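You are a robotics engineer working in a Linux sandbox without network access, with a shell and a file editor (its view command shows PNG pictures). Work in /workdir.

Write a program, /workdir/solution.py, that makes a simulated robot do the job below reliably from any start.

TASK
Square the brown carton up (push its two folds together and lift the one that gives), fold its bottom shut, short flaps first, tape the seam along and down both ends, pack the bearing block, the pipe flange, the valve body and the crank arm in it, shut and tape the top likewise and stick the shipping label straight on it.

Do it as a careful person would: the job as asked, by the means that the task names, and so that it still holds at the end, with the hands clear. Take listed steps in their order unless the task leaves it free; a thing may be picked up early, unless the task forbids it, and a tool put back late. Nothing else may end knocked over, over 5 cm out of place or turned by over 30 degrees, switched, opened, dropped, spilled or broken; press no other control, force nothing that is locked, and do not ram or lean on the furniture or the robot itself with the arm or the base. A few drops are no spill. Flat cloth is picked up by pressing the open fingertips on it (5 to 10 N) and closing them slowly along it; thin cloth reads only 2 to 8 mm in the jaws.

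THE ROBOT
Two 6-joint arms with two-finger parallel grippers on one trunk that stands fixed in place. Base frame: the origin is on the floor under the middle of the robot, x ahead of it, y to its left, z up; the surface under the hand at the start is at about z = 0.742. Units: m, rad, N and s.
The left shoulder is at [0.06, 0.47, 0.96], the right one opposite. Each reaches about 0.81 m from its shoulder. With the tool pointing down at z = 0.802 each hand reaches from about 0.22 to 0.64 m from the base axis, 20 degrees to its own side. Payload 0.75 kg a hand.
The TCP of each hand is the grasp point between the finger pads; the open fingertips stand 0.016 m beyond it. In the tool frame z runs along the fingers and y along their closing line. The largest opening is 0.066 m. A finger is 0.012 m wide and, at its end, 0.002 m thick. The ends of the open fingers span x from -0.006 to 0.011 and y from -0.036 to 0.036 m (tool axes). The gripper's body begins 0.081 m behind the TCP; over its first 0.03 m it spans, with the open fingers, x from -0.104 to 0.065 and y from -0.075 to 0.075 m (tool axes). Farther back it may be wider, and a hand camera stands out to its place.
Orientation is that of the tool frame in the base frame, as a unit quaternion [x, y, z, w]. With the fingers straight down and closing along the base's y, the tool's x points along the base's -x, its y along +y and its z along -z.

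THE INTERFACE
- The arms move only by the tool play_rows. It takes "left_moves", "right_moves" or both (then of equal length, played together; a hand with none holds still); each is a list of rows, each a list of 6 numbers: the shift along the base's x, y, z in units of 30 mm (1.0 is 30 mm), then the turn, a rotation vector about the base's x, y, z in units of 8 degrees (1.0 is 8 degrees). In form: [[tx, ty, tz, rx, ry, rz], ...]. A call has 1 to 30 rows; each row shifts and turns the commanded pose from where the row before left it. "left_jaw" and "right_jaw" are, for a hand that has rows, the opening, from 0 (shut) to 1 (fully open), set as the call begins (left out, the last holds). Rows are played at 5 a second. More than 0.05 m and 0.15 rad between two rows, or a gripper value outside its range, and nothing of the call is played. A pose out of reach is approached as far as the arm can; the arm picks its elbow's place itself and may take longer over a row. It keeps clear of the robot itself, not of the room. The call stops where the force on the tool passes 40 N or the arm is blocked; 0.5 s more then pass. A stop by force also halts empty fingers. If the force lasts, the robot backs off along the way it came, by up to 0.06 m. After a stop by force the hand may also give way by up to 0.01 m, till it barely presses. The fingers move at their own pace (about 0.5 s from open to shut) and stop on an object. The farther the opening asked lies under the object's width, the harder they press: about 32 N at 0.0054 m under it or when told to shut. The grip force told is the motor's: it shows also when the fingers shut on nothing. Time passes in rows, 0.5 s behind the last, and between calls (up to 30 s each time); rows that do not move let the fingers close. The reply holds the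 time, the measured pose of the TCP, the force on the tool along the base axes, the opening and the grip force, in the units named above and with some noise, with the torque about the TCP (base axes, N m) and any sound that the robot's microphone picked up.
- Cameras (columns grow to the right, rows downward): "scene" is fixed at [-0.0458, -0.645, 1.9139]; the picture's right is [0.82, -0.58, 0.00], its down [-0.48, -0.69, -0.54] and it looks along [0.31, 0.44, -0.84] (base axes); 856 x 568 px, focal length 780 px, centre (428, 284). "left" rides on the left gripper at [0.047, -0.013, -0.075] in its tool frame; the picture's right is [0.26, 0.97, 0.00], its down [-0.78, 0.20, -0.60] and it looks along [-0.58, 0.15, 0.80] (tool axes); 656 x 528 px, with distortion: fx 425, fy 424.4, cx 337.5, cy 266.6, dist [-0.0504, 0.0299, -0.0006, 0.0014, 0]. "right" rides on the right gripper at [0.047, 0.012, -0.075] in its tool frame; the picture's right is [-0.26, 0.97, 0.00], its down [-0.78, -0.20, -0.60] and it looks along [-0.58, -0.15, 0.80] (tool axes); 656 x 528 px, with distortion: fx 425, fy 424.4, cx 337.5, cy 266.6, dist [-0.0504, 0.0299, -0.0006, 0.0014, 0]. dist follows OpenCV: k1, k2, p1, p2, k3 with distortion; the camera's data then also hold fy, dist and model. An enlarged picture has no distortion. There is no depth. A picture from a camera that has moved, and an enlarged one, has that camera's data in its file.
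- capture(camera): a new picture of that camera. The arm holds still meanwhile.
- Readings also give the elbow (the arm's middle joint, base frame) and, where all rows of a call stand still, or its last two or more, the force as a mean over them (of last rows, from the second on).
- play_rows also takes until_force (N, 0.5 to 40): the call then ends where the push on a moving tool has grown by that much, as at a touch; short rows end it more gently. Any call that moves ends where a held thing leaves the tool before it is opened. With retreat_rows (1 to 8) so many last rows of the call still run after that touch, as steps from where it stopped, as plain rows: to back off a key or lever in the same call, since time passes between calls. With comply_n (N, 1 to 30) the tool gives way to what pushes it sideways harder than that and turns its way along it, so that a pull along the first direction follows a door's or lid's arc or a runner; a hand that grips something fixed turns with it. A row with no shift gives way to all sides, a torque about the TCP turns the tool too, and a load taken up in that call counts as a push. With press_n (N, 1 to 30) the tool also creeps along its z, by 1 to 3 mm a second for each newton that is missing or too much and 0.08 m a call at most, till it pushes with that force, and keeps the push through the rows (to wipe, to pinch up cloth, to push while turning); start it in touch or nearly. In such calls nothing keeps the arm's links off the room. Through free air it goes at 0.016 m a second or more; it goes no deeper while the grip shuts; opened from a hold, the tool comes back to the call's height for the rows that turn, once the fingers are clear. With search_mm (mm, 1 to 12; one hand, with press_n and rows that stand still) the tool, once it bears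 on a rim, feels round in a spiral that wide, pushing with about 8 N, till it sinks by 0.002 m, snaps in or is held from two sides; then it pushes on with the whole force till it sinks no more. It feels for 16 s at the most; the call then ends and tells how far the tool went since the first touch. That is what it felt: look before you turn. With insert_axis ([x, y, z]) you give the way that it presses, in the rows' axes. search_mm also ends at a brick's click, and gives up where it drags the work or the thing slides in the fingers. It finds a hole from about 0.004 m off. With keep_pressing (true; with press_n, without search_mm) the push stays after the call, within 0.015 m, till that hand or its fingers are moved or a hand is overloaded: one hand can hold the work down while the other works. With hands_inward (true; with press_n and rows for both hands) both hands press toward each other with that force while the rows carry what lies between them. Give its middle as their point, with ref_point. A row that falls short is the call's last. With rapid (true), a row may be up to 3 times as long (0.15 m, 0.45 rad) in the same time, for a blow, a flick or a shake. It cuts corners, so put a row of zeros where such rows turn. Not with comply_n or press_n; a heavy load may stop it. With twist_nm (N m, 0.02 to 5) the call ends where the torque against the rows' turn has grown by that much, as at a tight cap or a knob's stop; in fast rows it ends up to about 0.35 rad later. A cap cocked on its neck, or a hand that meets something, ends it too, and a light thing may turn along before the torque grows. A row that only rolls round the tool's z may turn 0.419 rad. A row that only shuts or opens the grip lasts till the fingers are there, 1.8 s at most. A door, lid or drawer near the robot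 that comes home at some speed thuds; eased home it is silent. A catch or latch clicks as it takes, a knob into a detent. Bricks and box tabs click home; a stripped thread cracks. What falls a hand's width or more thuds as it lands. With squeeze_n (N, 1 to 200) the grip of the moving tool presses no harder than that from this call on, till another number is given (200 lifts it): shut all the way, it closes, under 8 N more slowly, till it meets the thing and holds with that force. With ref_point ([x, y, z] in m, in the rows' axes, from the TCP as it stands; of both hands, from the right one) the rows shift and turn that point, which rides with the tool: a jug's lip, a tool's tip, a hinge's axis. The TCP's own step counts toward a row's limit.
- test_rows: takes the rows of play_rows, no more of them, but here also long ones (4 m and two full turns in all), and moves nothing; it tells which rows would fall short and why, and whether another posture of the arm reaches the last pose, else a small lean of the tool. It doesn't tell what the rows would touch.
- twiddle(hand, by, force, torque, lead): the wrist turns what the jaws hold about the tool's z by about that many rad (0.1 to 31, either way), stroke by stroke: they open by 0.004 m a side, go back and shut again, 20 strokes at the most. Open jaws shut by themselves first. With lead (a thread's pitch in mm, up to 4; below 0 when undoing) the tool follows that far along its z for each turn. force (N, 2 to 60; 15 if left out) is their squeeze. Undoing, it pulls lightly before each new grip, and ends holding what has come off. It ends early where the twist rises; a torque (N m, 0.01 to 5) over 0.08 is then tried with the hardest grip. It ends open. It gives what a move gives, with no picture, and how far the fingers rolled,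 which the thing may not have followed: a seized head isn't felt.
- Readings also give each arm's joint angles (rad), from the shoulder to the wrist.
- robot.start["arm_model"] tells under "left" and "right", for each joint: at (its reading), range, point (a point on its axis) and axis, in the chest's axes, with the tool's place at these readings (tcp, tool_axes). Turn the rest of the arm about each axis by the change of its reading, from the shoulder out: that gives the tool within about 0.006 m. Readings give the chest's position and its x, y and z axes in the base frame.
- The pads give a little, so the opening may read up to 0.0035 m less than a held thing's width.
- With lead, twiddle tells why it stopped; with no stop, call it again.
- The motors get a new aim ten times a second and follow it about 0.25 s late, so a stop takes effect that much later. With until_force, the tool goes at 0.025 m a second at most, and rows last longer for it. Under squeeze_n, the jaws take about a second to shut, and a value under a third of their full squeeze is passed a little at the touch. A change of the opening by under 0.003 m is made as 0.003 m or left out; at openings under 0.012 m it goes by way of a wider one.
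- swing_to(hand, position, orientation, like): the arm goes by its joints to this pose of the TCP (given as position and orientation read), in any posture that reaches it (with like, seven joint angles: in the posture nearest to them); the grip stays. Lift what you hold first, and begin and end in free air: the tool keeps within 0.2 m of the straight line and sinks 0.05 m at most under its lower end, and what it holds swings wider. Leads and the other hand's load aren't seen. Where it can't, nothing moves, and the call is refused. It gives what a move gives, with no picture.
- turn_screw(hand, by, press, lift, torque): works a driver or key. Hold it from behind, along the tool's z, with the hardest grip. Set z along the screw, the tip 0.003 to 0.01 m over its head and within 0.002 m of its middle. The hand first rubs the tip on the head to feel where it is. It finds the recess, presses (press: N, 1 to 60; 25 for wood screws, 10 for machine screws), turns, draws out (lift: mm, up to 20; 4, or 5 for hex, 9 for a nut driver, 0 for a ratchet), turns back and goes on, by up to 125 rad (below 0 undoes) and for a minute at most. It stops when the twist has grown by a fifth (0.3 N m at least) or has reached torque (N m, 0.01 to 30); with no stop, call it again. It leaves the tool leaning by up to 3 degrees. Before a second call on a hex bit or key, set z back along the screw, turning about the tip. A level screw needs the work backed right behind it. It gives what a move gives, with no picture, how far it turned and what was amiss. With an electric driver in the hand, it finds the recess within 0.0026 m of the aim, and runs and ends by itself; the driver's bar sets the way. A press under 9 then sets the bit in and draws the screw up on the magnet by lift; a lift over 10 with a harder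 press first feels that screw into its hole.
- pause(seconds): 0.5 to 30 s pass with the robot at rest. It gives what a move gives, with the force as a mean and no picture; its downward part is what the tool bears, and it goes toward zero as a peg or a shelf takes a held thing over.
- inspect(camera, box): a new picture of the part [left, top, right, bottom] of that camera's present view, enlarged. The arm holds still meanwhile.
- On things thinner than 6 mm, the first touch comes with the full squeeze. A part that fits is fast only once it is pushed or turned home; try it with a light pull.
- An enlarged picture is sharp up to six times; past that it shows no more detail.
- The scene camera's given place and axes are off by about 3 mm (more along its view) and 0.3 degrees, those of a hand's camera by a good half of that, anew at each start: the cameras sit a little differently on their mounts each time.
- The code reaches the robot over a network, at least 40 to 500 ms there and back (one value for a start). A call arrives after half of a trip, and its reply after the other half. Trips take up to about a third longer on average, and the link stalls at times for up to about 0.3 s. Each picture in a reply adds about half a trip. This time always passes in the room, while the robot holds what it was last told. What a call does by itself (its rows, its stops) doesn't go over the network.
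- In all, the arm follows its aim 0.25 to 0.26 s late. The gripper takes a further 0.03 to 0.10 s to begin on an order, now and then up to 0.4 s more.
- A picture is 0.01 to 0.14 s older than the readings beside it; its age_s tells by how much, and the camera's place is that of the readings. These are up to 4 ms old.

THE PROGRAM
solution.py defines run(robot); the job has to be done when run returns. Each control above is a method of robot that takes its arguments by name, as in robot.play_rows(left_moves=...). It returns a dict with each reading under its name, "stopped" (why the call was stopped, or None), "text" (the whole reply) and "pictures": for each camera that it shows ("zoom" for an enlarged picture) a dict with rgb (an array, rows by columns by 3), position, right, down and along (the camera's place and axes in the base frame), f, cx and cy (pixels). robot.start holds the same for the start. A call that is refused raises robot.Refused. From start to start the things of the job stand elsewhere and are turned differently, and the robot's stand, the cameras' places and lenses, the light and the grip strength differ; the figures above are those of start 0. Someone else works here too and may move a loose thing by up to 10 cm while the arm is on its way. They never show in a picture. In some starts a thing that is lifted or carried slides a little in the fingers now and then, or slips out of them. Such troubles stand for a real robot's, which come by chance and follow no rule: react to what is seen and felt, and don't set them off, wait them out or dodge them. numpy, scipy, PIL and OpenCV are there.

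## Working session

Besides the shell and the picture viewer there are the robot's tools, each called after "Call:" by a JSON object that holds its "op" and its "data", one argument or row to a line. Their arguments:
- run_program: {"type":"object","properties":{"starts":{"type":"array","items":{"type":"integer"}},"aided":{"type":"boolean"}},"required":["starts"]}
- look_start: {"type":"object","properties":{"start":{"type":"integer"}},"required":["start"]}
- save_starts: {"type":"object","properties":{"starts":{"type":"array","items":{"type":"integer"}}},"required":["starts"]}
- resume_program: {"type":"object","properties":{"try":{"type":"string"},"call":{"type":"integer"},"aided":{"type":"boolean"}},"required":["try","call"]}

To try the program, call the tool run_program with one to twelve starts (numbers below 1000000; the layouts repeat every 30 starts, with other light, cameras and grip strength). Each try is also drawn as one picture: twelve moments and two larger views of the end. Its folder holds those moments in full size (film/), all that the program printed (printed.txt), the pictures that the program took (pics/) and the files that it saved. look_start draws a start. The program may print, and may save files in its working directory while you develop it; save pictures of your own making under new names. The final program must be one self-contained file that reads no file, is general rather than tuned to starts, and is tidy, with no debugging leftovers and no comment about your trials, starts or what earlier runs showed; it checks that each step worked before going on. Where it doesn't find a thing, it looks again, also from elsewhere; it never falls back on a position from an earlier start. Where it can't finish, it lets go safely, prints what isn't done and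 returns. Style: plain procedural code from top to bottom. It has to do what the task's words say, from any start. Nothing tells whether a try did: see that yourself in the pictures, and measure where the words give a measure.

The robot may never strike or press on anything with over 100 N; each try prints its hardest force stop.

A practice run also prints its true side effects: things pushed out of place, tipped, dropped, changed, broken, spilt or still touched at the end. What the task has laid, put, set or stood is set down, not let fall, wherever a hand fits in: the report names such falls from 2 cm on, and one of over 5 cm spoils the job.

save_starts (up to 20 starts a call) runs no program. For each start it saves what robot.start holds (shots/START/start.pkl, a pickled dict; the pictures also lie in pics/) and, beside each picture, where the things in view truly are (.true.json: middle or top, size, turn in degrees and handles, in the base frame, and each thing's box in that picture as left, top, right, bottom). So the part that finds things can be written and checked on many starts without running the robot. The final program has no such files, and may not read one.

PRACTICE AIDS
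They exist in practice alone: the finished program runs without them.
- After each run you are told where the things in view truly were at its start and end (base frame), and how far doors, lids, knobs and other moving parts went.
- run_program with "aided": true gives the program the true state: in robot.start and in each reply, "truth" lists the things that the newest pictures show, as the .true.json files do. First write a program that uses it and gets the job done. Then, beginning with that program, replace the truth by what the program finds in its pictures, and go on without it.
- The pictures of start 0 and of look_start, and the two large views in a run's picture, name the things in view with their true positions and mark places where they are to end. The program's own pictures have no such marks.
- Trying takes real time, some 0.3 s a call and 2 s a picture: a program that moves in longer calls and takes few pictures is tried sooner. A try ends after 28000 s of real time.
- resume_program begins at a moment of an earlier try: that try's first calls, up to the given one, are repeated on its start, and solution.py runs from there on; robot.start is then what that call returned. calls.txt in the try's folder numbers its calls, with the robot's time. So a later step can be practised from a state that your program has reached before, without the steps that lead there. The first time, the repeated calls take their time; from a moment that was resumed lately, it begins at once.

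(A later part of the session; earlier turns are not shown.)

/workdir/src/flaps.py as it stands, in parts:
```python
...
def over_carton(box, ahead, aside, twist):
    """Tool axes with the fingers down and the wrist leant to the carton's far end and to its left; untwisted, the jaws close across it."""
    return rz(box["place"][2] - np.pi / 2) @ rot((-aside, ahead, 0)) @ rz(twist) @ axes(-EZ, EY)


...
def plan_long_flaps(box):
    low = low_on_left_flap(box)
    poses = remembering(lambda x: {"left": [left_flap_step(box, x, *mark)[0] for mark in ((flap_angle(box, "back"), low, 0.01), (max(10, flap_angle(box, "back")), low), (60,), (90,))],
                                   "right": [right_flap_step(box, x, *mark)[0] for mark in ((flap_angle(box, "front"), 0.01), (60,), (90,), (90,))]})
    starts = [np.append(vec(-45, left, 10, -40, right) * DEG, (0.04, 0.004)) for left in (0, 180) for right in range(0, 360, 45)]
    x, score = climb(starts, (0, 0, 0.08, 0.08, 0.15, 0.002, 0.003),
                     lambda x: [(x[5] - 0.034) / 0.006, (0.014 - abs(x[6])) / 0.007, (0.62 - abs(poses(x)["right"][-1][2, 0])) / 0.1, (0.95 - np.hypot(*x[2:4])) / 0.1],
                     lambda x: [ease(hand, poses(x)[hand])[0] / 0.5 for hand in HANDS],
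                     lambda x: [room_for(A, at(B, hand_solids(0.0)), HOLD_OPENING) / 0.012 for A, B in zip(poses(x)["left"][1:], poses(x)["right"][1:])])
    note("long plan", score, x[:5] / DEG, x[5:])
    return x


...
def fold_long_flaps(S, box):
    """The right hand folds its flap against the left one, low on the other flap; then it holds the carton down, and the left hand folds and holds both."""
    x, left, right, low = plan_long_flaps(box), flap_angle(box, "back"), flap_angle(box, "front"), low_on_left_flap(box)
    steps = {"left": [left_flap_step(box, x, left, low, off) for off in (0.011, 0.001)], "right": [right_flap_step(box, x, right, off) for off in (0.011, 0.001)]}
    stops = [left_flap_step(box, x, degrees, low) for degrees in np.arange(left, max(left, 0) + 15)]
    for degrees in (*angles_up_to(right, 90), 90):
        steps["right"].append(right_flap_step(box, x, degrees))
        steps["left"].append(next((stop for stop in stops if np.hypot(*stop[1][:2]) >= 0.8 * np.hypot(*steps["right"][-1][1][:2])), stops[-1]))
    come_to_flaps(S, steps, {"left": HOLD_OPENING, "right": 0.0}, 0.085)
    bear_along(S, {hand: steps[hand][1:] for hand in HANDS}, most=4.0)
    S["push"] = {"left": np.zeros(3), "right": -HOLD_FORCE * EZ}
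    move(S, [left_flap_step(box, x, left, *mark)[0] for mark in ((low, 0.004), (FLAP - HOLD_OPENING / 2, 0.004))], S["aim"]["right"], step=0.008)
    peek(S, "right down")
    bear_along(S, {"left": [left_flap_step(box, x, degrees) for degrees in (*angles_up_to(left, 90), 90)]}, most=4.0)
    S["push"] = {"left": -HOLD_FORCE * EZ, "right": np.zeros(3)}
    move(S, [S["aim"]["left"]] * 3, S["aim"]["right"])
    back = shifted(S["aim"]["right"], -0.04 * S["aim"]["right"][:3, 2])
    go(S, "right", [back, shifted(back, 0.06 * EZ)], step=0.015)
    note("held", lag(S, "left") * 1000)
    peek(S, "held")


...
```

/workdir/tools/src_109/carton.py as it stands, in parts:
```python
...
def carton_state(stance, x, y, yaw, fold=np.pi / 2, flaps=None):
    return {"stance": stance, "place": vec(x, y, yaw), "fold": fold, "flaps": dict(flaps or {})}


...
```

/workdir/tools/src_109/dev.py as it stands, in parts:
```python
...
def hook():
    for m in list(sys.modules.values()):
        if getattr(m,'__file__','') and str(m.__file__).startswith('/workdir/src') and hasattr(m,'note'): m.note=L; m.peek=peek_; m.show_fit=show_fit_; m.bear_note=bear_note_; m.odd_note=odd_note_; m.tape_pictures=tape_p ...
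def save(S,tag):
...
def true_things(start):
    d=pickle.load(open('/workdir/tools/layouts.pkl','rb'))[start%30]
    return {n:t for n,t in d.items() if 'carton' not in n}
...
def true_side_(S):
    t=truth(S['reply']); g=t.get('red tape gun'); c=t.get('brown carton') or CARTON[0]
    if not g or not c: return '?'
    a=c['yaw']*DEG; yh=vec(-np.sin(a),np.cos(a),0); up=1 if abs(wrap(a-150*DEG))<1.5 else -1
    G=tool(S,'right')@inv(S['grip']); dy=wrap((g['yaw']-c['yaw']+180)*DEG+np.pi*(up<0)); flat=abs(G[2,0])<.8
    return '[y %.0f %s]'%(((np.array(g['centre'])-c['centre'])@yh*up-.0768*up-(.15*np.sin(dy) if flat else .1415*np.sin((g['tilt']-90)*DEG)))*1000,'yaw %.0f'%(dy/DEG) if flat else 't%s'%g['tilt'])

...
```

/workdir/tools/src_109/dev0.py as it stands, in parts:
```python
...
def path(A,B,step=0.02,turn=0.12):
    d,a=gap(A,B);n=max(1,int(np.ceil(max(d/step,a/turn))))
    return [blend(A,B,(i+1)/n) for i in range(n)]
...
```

```bash
cd /workdir; cat src/things.py | sed -n 1,75p; ls runs/109_start80/pics | head -80 | tr '\n' ' '
```

```text
from carton import *

# ---------------------------------------------------------------- the other things on the bench


def chain(points, z, shut=True):
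    """Lines through points given in mm, at a height."""
    p = np.column_stack([points, np.full(len(points), z)]) / 1000
    return np.stack([p, np.roll(p, -1, 0)], 1)[:len(p) - (not shut)]


def arc(x, y, radius, first=0, last=360):
    angles = np.linspace(first, last, max(3, int(abs(last - first) * min(radius, 15) / 200)) + 1) * DEG
    return np.column_stack([x + radius * np.cos(angles), y + radius * np.sin(angles)])


def ring(x, y, radius, z):
    return chain(arc(x, y, radius), z, False)


def hole(x, y, radius, z):
    return chain(arc(x, y, radius, 360, 0), z, False)


def mirrored(quarter):
    half = np.vstack([quarter, quarter[::-1] * vec(-1, 1)])
    return np.vstack([half, -half])


def shape(hand, lines, blocks, colour="pale"):
    return {"hand": hand, "colour": colour, "lines": np.vstack(lines), "solids": np.array([block(b[::2], b[1::2]) for b in blocks]) / 1000}


# Each thing's frame lies on the bench under its middle. Its lines are those of its upper faces; its blocks enclose it.
SHAPES = {
    "bearing block": shape("left", [chain([(20.5, 11.5), (37, 11.5), (37, 20.5), (-37, 20.5), (-37, 11.5), (-20.5, 11.5), *arc(0, -2, 18.5, 185, 355)], 27),
                                    hole(0, -2, 10, 27)], [(-42, 42, 11, 21, 0, 28), (-20, 20, -21, 11, 0, 27)]),
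    "valve body": shape("left", [chain(mirrored(vec((24, 14), (20, 18))), 34), hole(0, 0, 9, 34)], [(-24, 24, -18, 18, 0, 34), (-36, 36, -12, 12, 5, 29)]),
    "pipe flange": shape("right", [chain(mirrored(vec((38, 8), (12, 22))), 8), hole(28, 0, 4.5, 8), hole(-28, 0, 4.5, 8), hole(0, 0, 10, 32)],
                         [(-38, 38, -12, 12, 0, 8), (-22, 22, -21, 21, 0, 8), (-13, 13, -13, 13, 8, 32)]),
    "crank arm": shape("right", [chain(arc(-30.5, 0, 14.5, 40, 320), 24, False), hole(-30.5, 0, 7, 24), hole(35, 0, 4, 16),
                                 chain([(-17, -8.5), (26, -5.5), *arc(35, 0, 10, -135, 135), (26, 5.5), (-17, 8.5)], 16, False)],
                       [(-44, -17, -14, 14, 0, 24), (-17, 45, -10, 10, 0, 17)]),
    "tape gun": shape("right", [ring(35.5, 9.2, 37, 54), chain([(-30, -7), (-153, -7), (-153, -29), (-30, -29)], 43, False)],
                      [(-154, -20, -29, -7, 0, 46), (-20, 90, -45, 63, 0, 58), (90, 154, -62, 0, 0, 54)], "red"),
    "label": shape("left", [chain(mirrored(vec((57, 38))), 75)], [(-33, 86, -60, 60, 0, 75), (-57, -33, -38, 38, 72, 76)]),
}
PARTS = ("bearing block", "pipe flange", "valve body", "crank arm")


def thing_frame(x, y, yaw, z=TABLE_Z):
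    return pose((x, y, z), rz(yaw))


def search_thing(view, name, z, xs, ys):
    """The place and turn at which a thing's lines best match the edges in a view, and how well."""
    lines, cell = SHAPES[name]["lines"], xs[1] - xs[0]
    counts = np.maximum(np.round(np.linalg.norm(lines[:, 1] - lines[:, 0], axis=1) / cell), 1).astype(int)
    points = np.vstack([a + (np.arange(n)[:, None] + 0.5) / n * (b - a) for (a, b), n in zip(lines, counts)])
    inward = np.repeat([unit(np.cross(EZ, b - a)) for a, b in lines], counts, 0)
    image, slopes = cv2.GaussianBlur(colour(view, SHAPES[name]["colour"]), (0, 0), 1.2), {}
    for level in np.unique(points[:, 2].round(4)):
        laid, seen = ground_map(view, image, z + level, xs, ys)
        slope = np.array(np.gradient(laid)) * cv2.erode(seen.astype(np.uint8), np.ones((3, 3), np.uint8))
        slopes[level] = (slope / np.hypot(np.hypot(*slope), 0.08)).astype(np.float32)
    half, best = int(np.abs(points[:, :2]).max() * 1.45 / cell) + 1, (-1.0, None)
    for yaw in np.arange(-np.pi, np.pi, 2.2 / half * 1.45):
        cells, ways, total = np.round(points @ rz(yaw).T / cell).astype(int) + half, inward @ rz(yaw).T, 0.0
        for level, slope in slopes.items():
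            own = points[:, 2].round(4) == level
            for k in (0, 1):
                kernel = np.zeros((2 * half + 1,) * 2, np.float32)
                np.add.at(kernel, (cells[own, 0], cells[own, 1]), ways[own, k] / len(points))
                total = total + cv2.filter2D(slope[k], -1, kernel, borderType=cv2.BORDER_CONSTANT)
        i, j = np.unravel_index(np.argmax(total), total.shape)
000_left.json 000_left.png 000_right.json 000_right.png 000_scene.json 000_scene.png 005_scene.json 005_scene.png 006_left.json 006_left.png 007_right.json 007_right.png 011_zoom.json 011_zoom.png 015_left.json 015_left.png 018_left.json 018_left.png 022_left.json 022_left.png 026_left.json 026_left.png 030_left.json 030_left.png 034_left.json 034_left.png 039_right.json 039_right.png 043_right.json 043_right.png 047_right.json 047_right.png 051_right.json 051_right.png 055_right.json 055_right.png 059_right.json 059_right.png 066_left.json 066_left.png 067_right.json 067_right.png 072_left.json 072_left.png 073_right.json 073_right.png 074_zoom.json 074_zoom.png 120_left.json 120_left.png 121_right.json 121_right.png 122_zoom.json 122_zoom.png 148_left.json 148_left.png 149_right.json 149_right.png 150_zoom.json 150_zoom.png 182_left.json 182_left.png 183_right.json 183_right.png 184_zoom.json 184_zoom.png 214_right.json 214_right.png 215_zoom.json 215_zoom.png 218_right.json 218_right.png 224_right.json 224_right.png 234_right.json 234_right.png 237_right.json 237_right.png 250_right.json 250_right.png 
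```

```bash
cd /workdir; python3 - <<'EOF'
import cv2
im=cv2.imread('runs/109_start80/pics/218_right.png'); print(im.shape)
cv2.imwrite('/tmp/m.png',cv2.resize(im,None,fx=1.5,fy=1.5,interpolation=cv2.INTER_CUBIC))
EOF
for f in runs/107*/log.txt runs/109*/log.txt runs/110*/log.txt; do echo -n "${f:5:11} "; awk '/^stood/{k=1;s=""} k&&/^grip/{g=$(NF-1)} k&&/^r -1[0-2][0-9] .* -(52|47) L0 P [34]/{s=s" "$2"/"$7 (($NF=="rip")?"R":"")} k&&/^r -1.* -(43|38) L/{printf "| g%.0f %s ", g, s; k=0} /^!! trouble the tape/{if(k)printf "| FAIL "; k=0} END{print ""}' $f | cut -c1-250; done
```

```text
(528, 656, 3)
107_start66 | g52  -109/3.1 -104/3.1 -104/3.4 -104/3.6 -103/3.9 -109/3.3 -106/3.3 -105/3.6 -105/3.8 -105/4.1 -109/3.3 -107/3.3 -107/3.6 -106/3.8 -106/4.1R | g46  -109/3.1R 
107_start67 | g35  -109/3.1R 
107_start68 | g35  -109/3.1R | g37  -109/3.1R 
107_start69 | g34  -109/3.1 -111/3.1 -110/3.4 -109/3.6 -108/3.9 | g33  
107_start70 | g38  -109/3.1R | g38  -109/3.1R | g38  
107_start71 | g40  -109/3.1R | g38  
107_start72 | g33  -109/3.1R | g35  -109/3.1R 
107_start73 | g33  -109/3.1R | g33  
109_start74 | g36  -109/3.1R | g35  -109/3.1R 
109_start76 | g47  -109/3.1 -108/3.1 -107/3.4 -106/3.6 -105/3.9 -109/3.3 -107/3.3 -108/3.6 -107/3.8 -106/4.1 -109/3.3 -108/3.3 -107/3.6 -107/3.8 -107/4.1 -109/3.3R | g50  -109/3.1R 
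109_start77 | g49  -109/3.1R 
109_start78 | g43  -109/3.1R | g38  -109/3.1R 
109_start79 | g32  -109/3.1 -111/3.1 -111/3.4 -110/3.6 -107/3.9 | g30  -109/3.1R 
109_start80 | FAIL | g51  -109/3.1 -108/3.1 -108/3.4 -108/3.6 -108/3.9 -109/3.3R | g47  -109/3.1R 
109_start83 | g39  -109/3.1R | g37  -109/3.1R 
109_start85 
109_start86 | g34  -109/3.1 -112/3.1 -110/3.4 -109/3.6 -108/3.9 -109/3.3R | g34  -109/3.1R 
109_start88 | g34  -109/3.1 -108/3.1 -107/3.4 -105/3.6 -100/3.9 -109/3.3R | g37  -109/3.1R 
110_start77 | g50  -109/3.1R 
```

View /tmp/m.png

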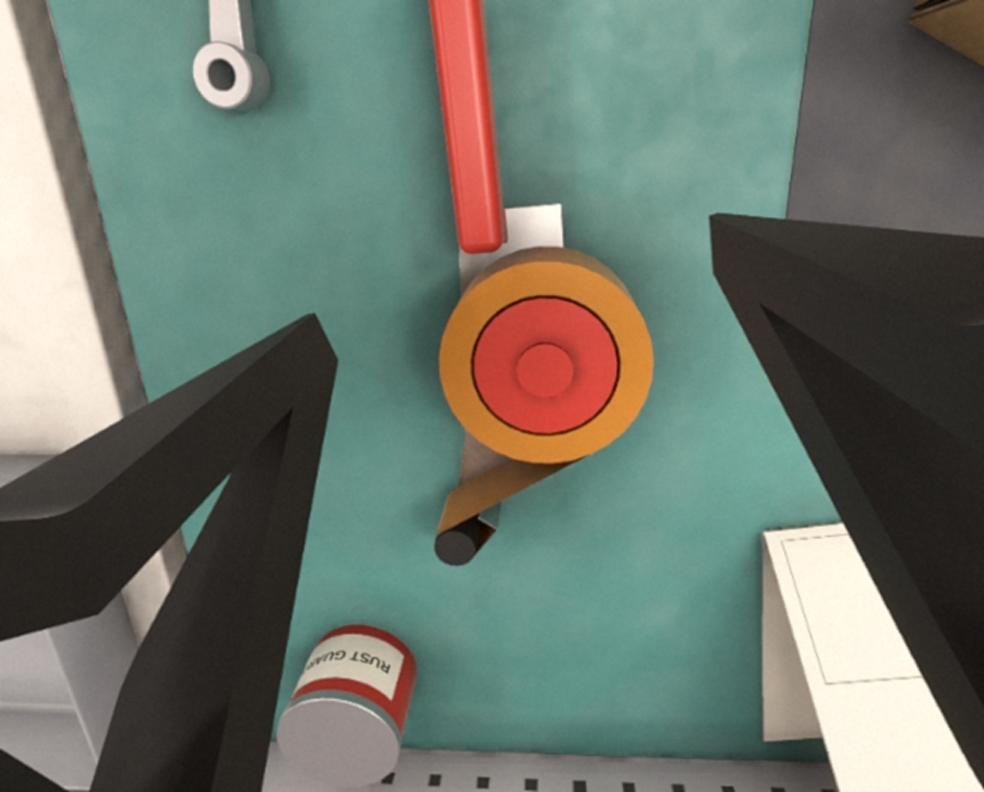

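```bash
cd /workdir; python3 - <<'EOF'
import re
s=open('src/dev.py').read()
s=s.replace("""return '[y %.0f %s]'%(""","""return '[z %.0f y %.0f %s]'%((g['foot_top_z'][0]+.012-c['centre'][2]-.0518)*1000,""")
open('src/dev.py','w').write(s)
EOF
cat tools/tape.sh; tools/go.sh 109_start80 short1 tape1; grep -n "HALF_LONG =\|HALF_LONG," src/vision.py | head -2
```

```text
#!/bin/bash
for r in "$@"; do echo $r; grep "^r \|^grip\|^edge\|^near\|^tape \[\|^far\|^middle\|^stood\|^!!" $r/log.txt | awk '/^stood/{printf "\n"; next} /^grip/{printf "[g%.0f] ", $8; next} /^r /{ if ($7+0!=0 || $8+0!=0) { y=$14; if (y>100) y-=154; if (!(k++) ) printf "(a%s y%s x%s)",$3,y,$2; if ($NF=="rip") printf ($0~/snap/?"$":"R"); else if ($0~/snap/) printf "S"; else printf "." } else k=0; next} /^tape/{n=0; for(i=2;i<=NF;i++){v=$i; gsub(/[][,]/,"",v); printf (v=="nan"?"?":(v>0.18?"#":"_"))}; printf " "; next} {printf " %s ", $1}' | cut -c1-900; echo; done
== saved short1 call 154 t 304.3
278:HALF_LONG, HALF_SHORT = 0.0506, 0.0468
```

```bash
cd /workdir; sed -i 's/y=\$14; if/y=$16; z=$14; if/; s/"(a%s y%s x%s)",\$3,y,\$2/"(a%s y%s x%s z%s:%s)",$3,y,$2,$4,z/' tools/tape.sh
```

```text
(no output)
```

Call:
{"op": "resume_program", "data": {
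  "try": "109_start80",
  "call": 154,
  "aided": true
}}

```text
start 80: the program ran to its end; ended at 926 s after 397 calls; force stops 0; side effects: none; picture: runs/111_start80/film.png
truly, at the start (base frame, m): brown carton middle [0.418, -0.029, 0.744], turned -77.0 degrees; bearing block middle [0.353, 0.447, 0.754], turned -34.0 degrees; brown carton inside top [0.374, -0.039, 0.82], turned -77.0 degrees; pipe flange middle [0.312, -0.287, 0.756], turned -103.0 degrees; valve body middle [0.343, 0.334, 0.757], turned -145.0 degrees; crank arm middle [0.416, -0.499, 0.752], turned 175.0 degrees; shipping label middle [0.538, 0.314, 0.815], turned -102.0 degrees; brown carton back bottom flap middle [0.365, -0.195, 0.753], turned to 0.0 degrees (shut 90.0, open 0.0); brown carton front bottom flap middle [0.331, -0.049, 0.744], turned to 0.0 degrees (shut 90.0, open 0.0); brown carton left bottom flap middle [0.327, -0.014, 0.75], turned to 0.0 degrees (shut 90.0, open 0.0); brown carton left wall middle [0.41, 0.006, 0.75], turned to 2.0 degrees (shut 90.0, open 0.0); brown carton back wall middle [0.452, -0.175, 0.753], turned to 178.0 degrees (shut 90.0, open 0.0); brown carton right bottom flap middle [0.377, -0.228, 0.746], turned to -0.0 degrees (shut 90.0, open 0.0); brown carton right wall middle [0.46, -0.209, 0.746], turned to 2.0 degrees (shut 90.0, open 0.0); brown carton left top flap middle [0.492, 0.025, 0.75], turned to 0.0 degrees (shut 90.0, open 0.0); brown carton back top flap middle [0.538, -0.154, 0.753], turned to 0.0 degrees (shut 90.0, open 0.0)
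truly, at the end (base frame, m): brown carton middle [0.39, 0.013, 0.868], turned 153.0 degrees; bearing block middle [0.353, 0.447, 0.754], turned -34.0 degrees; brown carton inside top [0.356, -0.056, 0.913], turned 153.0 degrees; pipe flange middle [0.312, -0.287, 0.756], turned -103.0 degrees; valve body middle [0.343, 0.334, 0.757], turned -145.0 degrees; crank arm middle [0.416, -0.499, 0.752], turned 175.0 degrees; shipping label middle [0.538, 0.314, 0.815], turned -102.0 degrees; brown carton right bottom flap middle [0.286, -0.022, 0.915], turned to 90.0 degrees (shut 90.0, open 0.0); brown carton right wall middle [0.253, -0.003, 0.868], turned to 87.4 degrees (shut 90.0, open 0.0); brown carton back bottom flap middle [0.332, -0.087, 0.919], turned to 90.1 degrees (shut 90.0, open 0.0); brown carton front bottom flap middle [0.373, -0.021, 0.919], turned to 90.3 degrees (shut 90.0, open 0.0); brown carton right top flap middle [0.253, -0.003, 0.784], turned to 0.0 degrees (shut 90.0, open 0.0); brown carton back wall middle [0.315, -0.121, 0.868], turned to 92.6 degrees (shut 90.0, open 0.0); brown carton left bottom flap middle [0.419, -0.086, 0.915], turned to 90.0 degrees (shut 90.0, open 0.0); brown carton back top flap middle [0.315, -0.12, 0.78], turned to 1.4 degrees (shut 90.0, open 0.0); brown carton front top flap middle [0.39, 0.013, 0.78], turned to 0.3 degrees (shut 90.0, open 0.0)
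truly, parts that move: brown carton back bottom flap turns from 90 (shut) to 0 (open) degrees: 0 at the start, 0 to 90.3 on the way, 90.1 at the end; brown carton front bottom flap turns from 90 (shut) to 0 (open) degrees: 0 at the start, 0 to 90.3 on the way, 90.3 at the end; brown carton left bottom flap turns from 90 (shut) to 0 (open) degrees: 0 at the start, 0 to 146.5 on the way, 90 at the end; brown carton left wall turns from 90 (shut) to 0 (open) degrees: 2 at the start, 2 to 135 on the way, 87.4 at the end; brown carton back wall turns from 90 (shut) to 0 (open) degrees: 178 at the start, 45 to 178 on the way, 92.6 at the end; brown carton right bottom flap turns from 90 (shut) to 0 (open) degrees: -0 at the start, -0 to 145.3 on the way, 90 at the end; brown carton right wall turns from 90 (shut) to 0 (open) degrees: 2 at the start, 2 to 135 on the way, 87.4 at the end; brown carton left top flap turns from 90 (shut) to 0 (open) degrees: 0 at the start, 0 to 0 on the way, -0 at the end
the tape doesn't come off the roll
the tape doesn't come off the roll
```

```bash
cd /workdir; tools/tape.sh runs/111_start80; grep -v "^bear" runs/111_start80/log.txt | grep "^r \|^grip" | sed -n 1,22p | cut -c1-150;  grep -v "^bear" runs/111_start80/log.txt | grep "^r \|^grip" | grep -B6 -A12 -m1 "rip$" | cut -c1-150
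```

```text
runs/111_start80

[g49] [g50] (a0 y-6 x-125 z-52:-51)......[g49] (a0 y-8 x-125 z-52:-53)......[g51] (a-11 y-17 x-125 z-52:-53)......[g53] (a11 y2 x-125 z-52:-54)......[g53] (a-22 y-35 x-125 z-52:-54)......[g51] (a22 y4 x-125 z-52:-58)...... !! [g48] 
[g47] [g48] (a0 y-6 x-125 z-52:-52)......[g49] (a0 y-6 x-125 z-52:-48)......[g49] (a-11 y-16 x-125 z-52:-50)......[g49] (a11 y4 x-125 z-52:-53)......[g50] (a-22 y-36 x-125 z-52:-55)......[g50] (a22 y2 x-125 z-52:-58)...... !! [g47] 
[g47] [g49] (a0 y-4 x-125 z-52:-53)......[g49] (a0 y1 x-125 z-52:-50).R.R.R far [g49] (a0 y-3 x-107 z12:12).R.RR..RR..RR.. middle .R..R.R.R.. edge [g49] (a0 y-5 x125 z-11:-19)RR.R near [g50] ...S[g50] ################## 

grip [-0.3542, 0.1938, 2.7261] [-0.0336, -9.5552, 0.4337] 48.5544 0.7458
r -147 0 -52 L0 P 0.0 0.0 lag -0 2 2 [z -55 y -13 t92]
grip [-0.9928, -0.3174, 0.5753] [0.0446, -1.0865, 0.0996] 49.6407 0.731
r -137 0 -52 L0 P 0.0 0.0 lag 1 2 3 [z -54 y -9 t91]
r -125 0 -52 L0 P 1.2 0.0 lag 1 -2 -0 [z -51 y -6 t91]
r -109 0 -52 L0 P 3.1 0.0 lag -3 -2 0 [z -56 y -4 t91]
r -106 0 -52 L0 P 3.1 0.0 lag -1 -3 0 [z -56 y -4 t91]
r -106 -2 -52 L0 P 3.4 0.0 lag 0 -4 1 [z -57 y -3 t90]
r -106 -2 -52 L0 P 3.6 0.0 lag -0 -4 0 [z -56 y -3 t90]
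r -105 -3 -52 L0 P 3.9 0.0 lag -0 -4 1 [z -57 y -4 t90]
r -137 0 -52 L0 P 0.0 0.0 lag 0 -0 2 [z -56 y -8 t91]
grip [-1.3889, -0.1962, -0.1924] [-0.2137, 0.5794, -0.6483] 49.0616 0.7111
r -137 0 -52 L0 P 0.0 0.0 lag -0 1 1 [z -54 y -12 t92]
r -125 0 -52 L0 P 1.3 0.0 lag 2 -2 0 [z -53 y -8 t92]
r -109 0 -52 L0 P 3.3 0.0 lag -1 -2 0 [z -58 y -9 t92]
r -108 -1 -52 L0 P 3.3 0.0 lag -0 -3 -2 [z -56 y -8 t92]
r -108 -2 -52 L0 P 3.6 0.0 lag -0 -4 0 [z -57 y -9 t92]
r -108 -3 -52 L0 P 3.8 0.0 lag -0 -5 1 [z -58 y -9 t92]
r -108 -3 -52 L0 P 4.1 0.0 lag -1 -5 1 [z -58 y -8 t91]
r -137 0 -52 L0 P 0.0 0.0 lag -1 0 1 [z -57 y -18 t94]
grip [-2.2284, -0.1937, 0.6955] [-0.1712, -2.0625, -0.1052] 51.1245 0.6575
r -137 -11 -52 L0 P 0.0 0.0 lag 1 -0 2 [z -54 y -21 t92]
r -107 -4 -52 L0 P 3.6 0.0 lag -0 -6 4 [z -60 y -4 t91]
r -107 -5 -52 L0 P 3.9 0.0 lag -0 -6 3 [z -60 y -3 t90]
r -137 0 -52 L0 P 0.0 0.0 lag -1 -1 3 [z -57 y -6 t91]
grip [-2.8216, -0.1092, 0.4763] [-0.1022, -0.7679, -0.7421] 49.4835 0.692
r -137 0 -52 L0 P 0.0 0.0 lag 1 -0 3 [z -54 y -5 t91]
r -125 0 -52 L0 P 1.3 0.0 lag 3 -3 -1 [z -50 y 1 t90]
r -109 0 -52 L0 P 3.3 0.0 lag 0 -2 -1 [z -53 y 0 t90] rip
r -109 -1 -43 L0 P 3.3 0.6 lag 0 -3 -0 [z -46 y -0 t90]
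r -109 -2 -34 L-1 P 3.3 0.6 lag -0 -4 -1 [z -37 y -1 t90] rip
r -109 -2 -25 L-1 P 3.3 0.5 lag -0 -3 -1 [z -27 y -2 t90]
r -109 -3 -16 L-2 P 3.3 0.4 lag 0 -2 -2 [z -17 y -4 t90] rip
r -127 0 -16 L-2 P 0.0 0.0 lag 1 1 1 [z -18 y -5 t91]
r -107 0 24 L-3 P 0.0 0.0 lag 1 -1 -1 [z 23 y -4 t91]
grip [-1.9104, -0.1277, -0.2542] [-0.1952, 0.5975, -0.0979] 48.8872 0.7742
r -107 0 24 L-3 P 0.0 0.0 lag -0 1 -1 [z 24 y -5 t91]
r -107 0 12 L-3 P -0.0 -1.7 lag 1 -2 1 [z 12 y -3 t91]
r -107 0 7 L-3 P 0.0 -4.3 lag 3 -1 -3 [z 11 y -4 t91] rip
r -98 0 9 L-3 P 0.0 -4.3 lag 5 -1 -1 [z 12 y -5 t91]
r -89 0 10 L-3 P 0.5 -4.3 lag -0 -2 0 [z 12 y -3 t90] rip
```

```bash
cd /workdir; cat > /tmp/a.py <<'EOF'
import sys,glob,re; sys.path[:0]=['/workdir/src','/workdir/tools']
from main import *
box=carton_state('upright',.36,0,1.1)
rows=[]
for f in sorted(glob.glob('runs/10[3-9]*/log.txt')+glob.glob('runs/11*/log.txt')):
    L=open(f).read().split('\n'); p=None
    for i,l in enumerate(L):
        if l.startswith('long plan'): p=eval(l[l.index('['):l.index(']')+1])
        if l.startswith('right down'): a=eval(l[l.index('['):l.index(']')+1]); 
        if l.startswith('bear 7') : b=l
        if p and re.match(r'held \[[^\]]*\]$',l):
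            c=eval(L[i+1][5:L[i+1].index(']')+1]) if L[i+1].startswith('held') else a
            R=over_carton(box,*np.array(p[2:5])*DEG)
            rows.append((round(R[2,0],2),round(R[2,1],2),f[5:16],np.round(eval(l[5:])[:3],0).tolist(),np.round((np.array(c)-a)*1000).tolist())); p=None
for r in sorted(rows): print(*r)
EOF
python3 /tmp/a.py
```

```text
-0.32 -0.58 109_start77 [1.0, -2.0, 1.0] [0.0, -1.0, 0.0]
-0.32 -0.57 105_start89 [7.0, 2.0, -1.0] [0.0, 0.0, -1.0]
-0.27 -0.58 105_start65 [6.0, 0.0, -2.0] [1.0, -1.0, -2.0]
-0.25 -0.66 103_start62 [-3.0, -3.0, 1.0] [-1.0, -1.0, 0.0]
-0.24 0.7 105_start63 [3.0, 5.0, -2.0] [0.0, -4.0, 0.0]
-0.24 0.7 105_start65 [5.0, 3.0, -2.0] [1.0, -1.0, 0.0]
-0.24 0.7 105_start87 [3.0, 3.0, 1.0] [0.0, 0.0, 0.0]
-0.24 0.7 107_start66 [2.0, 2.0, -1.0] [0.0, 0.0, 0.0]
-0.24 0.7 107_start69 [1.0, 2.0, 1.0] [-1.0, -4.0, 0.0]
-0.24 0.7 107_start69 [3.0, 3.0, 1.0] [0.0, -2.0, 0.0]
-0.24 0.7 107_start71 [1.0, 1.0, -1.0] [0.0, -1.0, 0.0]
-0.24 0.7 109_start74 [1.0, 1.0, -1.0] [0.0, 0.0, 0.0]
-0.24 0.7 109_start79 [3.0, 3.0, 0.0] [0.0, -2.0, 0.0]
-0.24 0.7 109_start80 [3.0, 1.0, -0.0] [1.0, 0.0, 0.0]
-0.24 0.7 109_start83 [1.0, 4.0, -0.0] [0.0, -4.0, 0.0]
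-0.23 -0.66 105_start64 [-2.0, 1.0, -0.0] [1.0, 0.0, 0.0]
-0.23 -0.66 109_start86 [8.0, 2.0, -0.0] [0.0, 1.0, -1.0]
-0.23 0.7 109_start88 [0.0, 2.0, -1.0] [0.0, 0.0, 0.0]
-0.22 -0.65 107_start67 [11.0, 3.0, -1.0] [-4.0, 4.0, -1.0]
-0.21 -0.68 109_start88 [3.0, -0.0, 1.0] [0.0, 0.0, -1.0]
-0.21 -0.63 107_start72 [6.0, 2.0, -1.0] [0.0, -1.0, -1.0]
-0.2 -0.64 107_start73 [3.0, 1.0, 0.0] [-5.0, 5.0, -1.0]
-0.19 -0.65 109_start79 [5.0, 3.0, 2.0] [1.0, 1.0, -1.0]
-0.19 -0.64 105_start87 [9.0, 4.0, 2.0] [0.0, 0.0, -1.0]
-0.19 -0.63 109_start76 [1.0, -1.0, 1.0] [0.0, 0.0, -1.0]
-0.19 -0.63 109_start80 [-0.0, -1.0, 1.0] [0.0, 0.0, 0.0]
-0.18 -0.63 105_start63 [4.0, 1.0, -0.0] [0.0, -1.0, -1.0]
-0.18 -0.63 106_start63 [6.0, 1.0, -0.0] [1.0, -1.0, -1.0]
-0.18 -0.63 111_start80 [0.0, -1.0, 1.0] [1.0, 0.0, -1.0]
-0.18 -0.62 111_start80 [-1.0, -0.0, 1.0] [0.0, 0.0, 0.0]
-0.17 -0.64 107_start66 [1.0, -1.0, 0.0] [-1.0, 2.0, 0.0]
-0.17 -0.64 107_start68 [4.0, 1.0, 0.0] [1.0, 0.0, -1.0]
-0.17 -0.64 109_start78 [8.0, 1.0, -0.0] [0.0, 0.0, 0.0]
-0.17 -0.64 109_start80 [7.0, 2.0, 1.0] [0.0, -1.0, -1.0]
-0.17 -0.64 111_start80 [5.0, 2.0, 1.0] [0.0, 0.0, -1.0]
-0.17 -0.63 107_start70 [-2.0, 1.0, -1.0] [0.0, 0.0, 0.0]
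-0.17 -0.62 103_start81 [5.0, 0.0, 2.0] [1.0, 1.0, 0.0]
-0.17 0.71 109_start78 [3.0, 6.0, -1.0] [-1.0, -6.0, 0.0]
-0.17 0.71 110_start77 [6.0, 8.0, 0.0] [-6.0, -7.0, 0.0]
-0.16 -0.65 103_start82 [-1.0, -2.0, 1.0] [-1.0, -1.0, 0.0]
-0.16 -0.63 105_start64 [-2.0, -2.0, -0.0] [0.0, 0.0, 0.0]
-0.16 -0.62 107_start70 [-1.0, 0.0, -1.0] [1.0, -1.0, 0.0]
-0.16 -0.6 109_start74 [9.0, 4.0, -1.0] [-1.0, -1.0, 0.0]
-0.15 -0.62 107_start73 [2.0, 5.0, -1.0] [1.0, 0.0, 0.0]
-0.11 -0.62 107_start71 [3.0, 0.0, -0.0] [-1.0, 2.0, -1.0]
-0.08 -0.63 109_start83 [1.0, -1.0, 0.0] [-3.0, 4.0, -1.0]
-0.08 -0.6 107_start70 [3.0, -1.0, -1.0] [0.0, 1.0, -2.0]
-0.07 -0.6 103_start62 [3.0, 3.0, -0.0] [0.0, 0.0, 0.0]
-0.05 -0.6 109_start76 [3.0, 1.0, -1.0] [0.0, 0.0, 0.0]
-0.04 0.71 103_start64 [-1.0, -0.0, -1.0] [0.0, -2.0, 0.0]
-0.01 -0.69 107_start69 [1.0, -1.0, 2.0] [0.0, 0.0, 0.0]
0.07 0.67 103_start81 [3.0, 3.0, 0.0] [0.0, 0.0, 0.0]
0.16 0.65 107_start68 [3.0, 3.0, -1.0] [1.0, 0.0, 0.0]
0.21 0.67 103_start82 [-1.0, 1.0, -0.0] [1.0, 0.0, 0.0]
0.22 0.67 105_start64 [2.0, 3.0, -2.0] [0.0, 0.0, 0.0]
0.22 0.67 107_start72 [2.0, 2.0, -2.0] [0.0, 0.0, 0.0]
0.22 0.67 109_start86 [-2.0, -0.0, -2.0] [0.0, 0.0, 0.0]
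```

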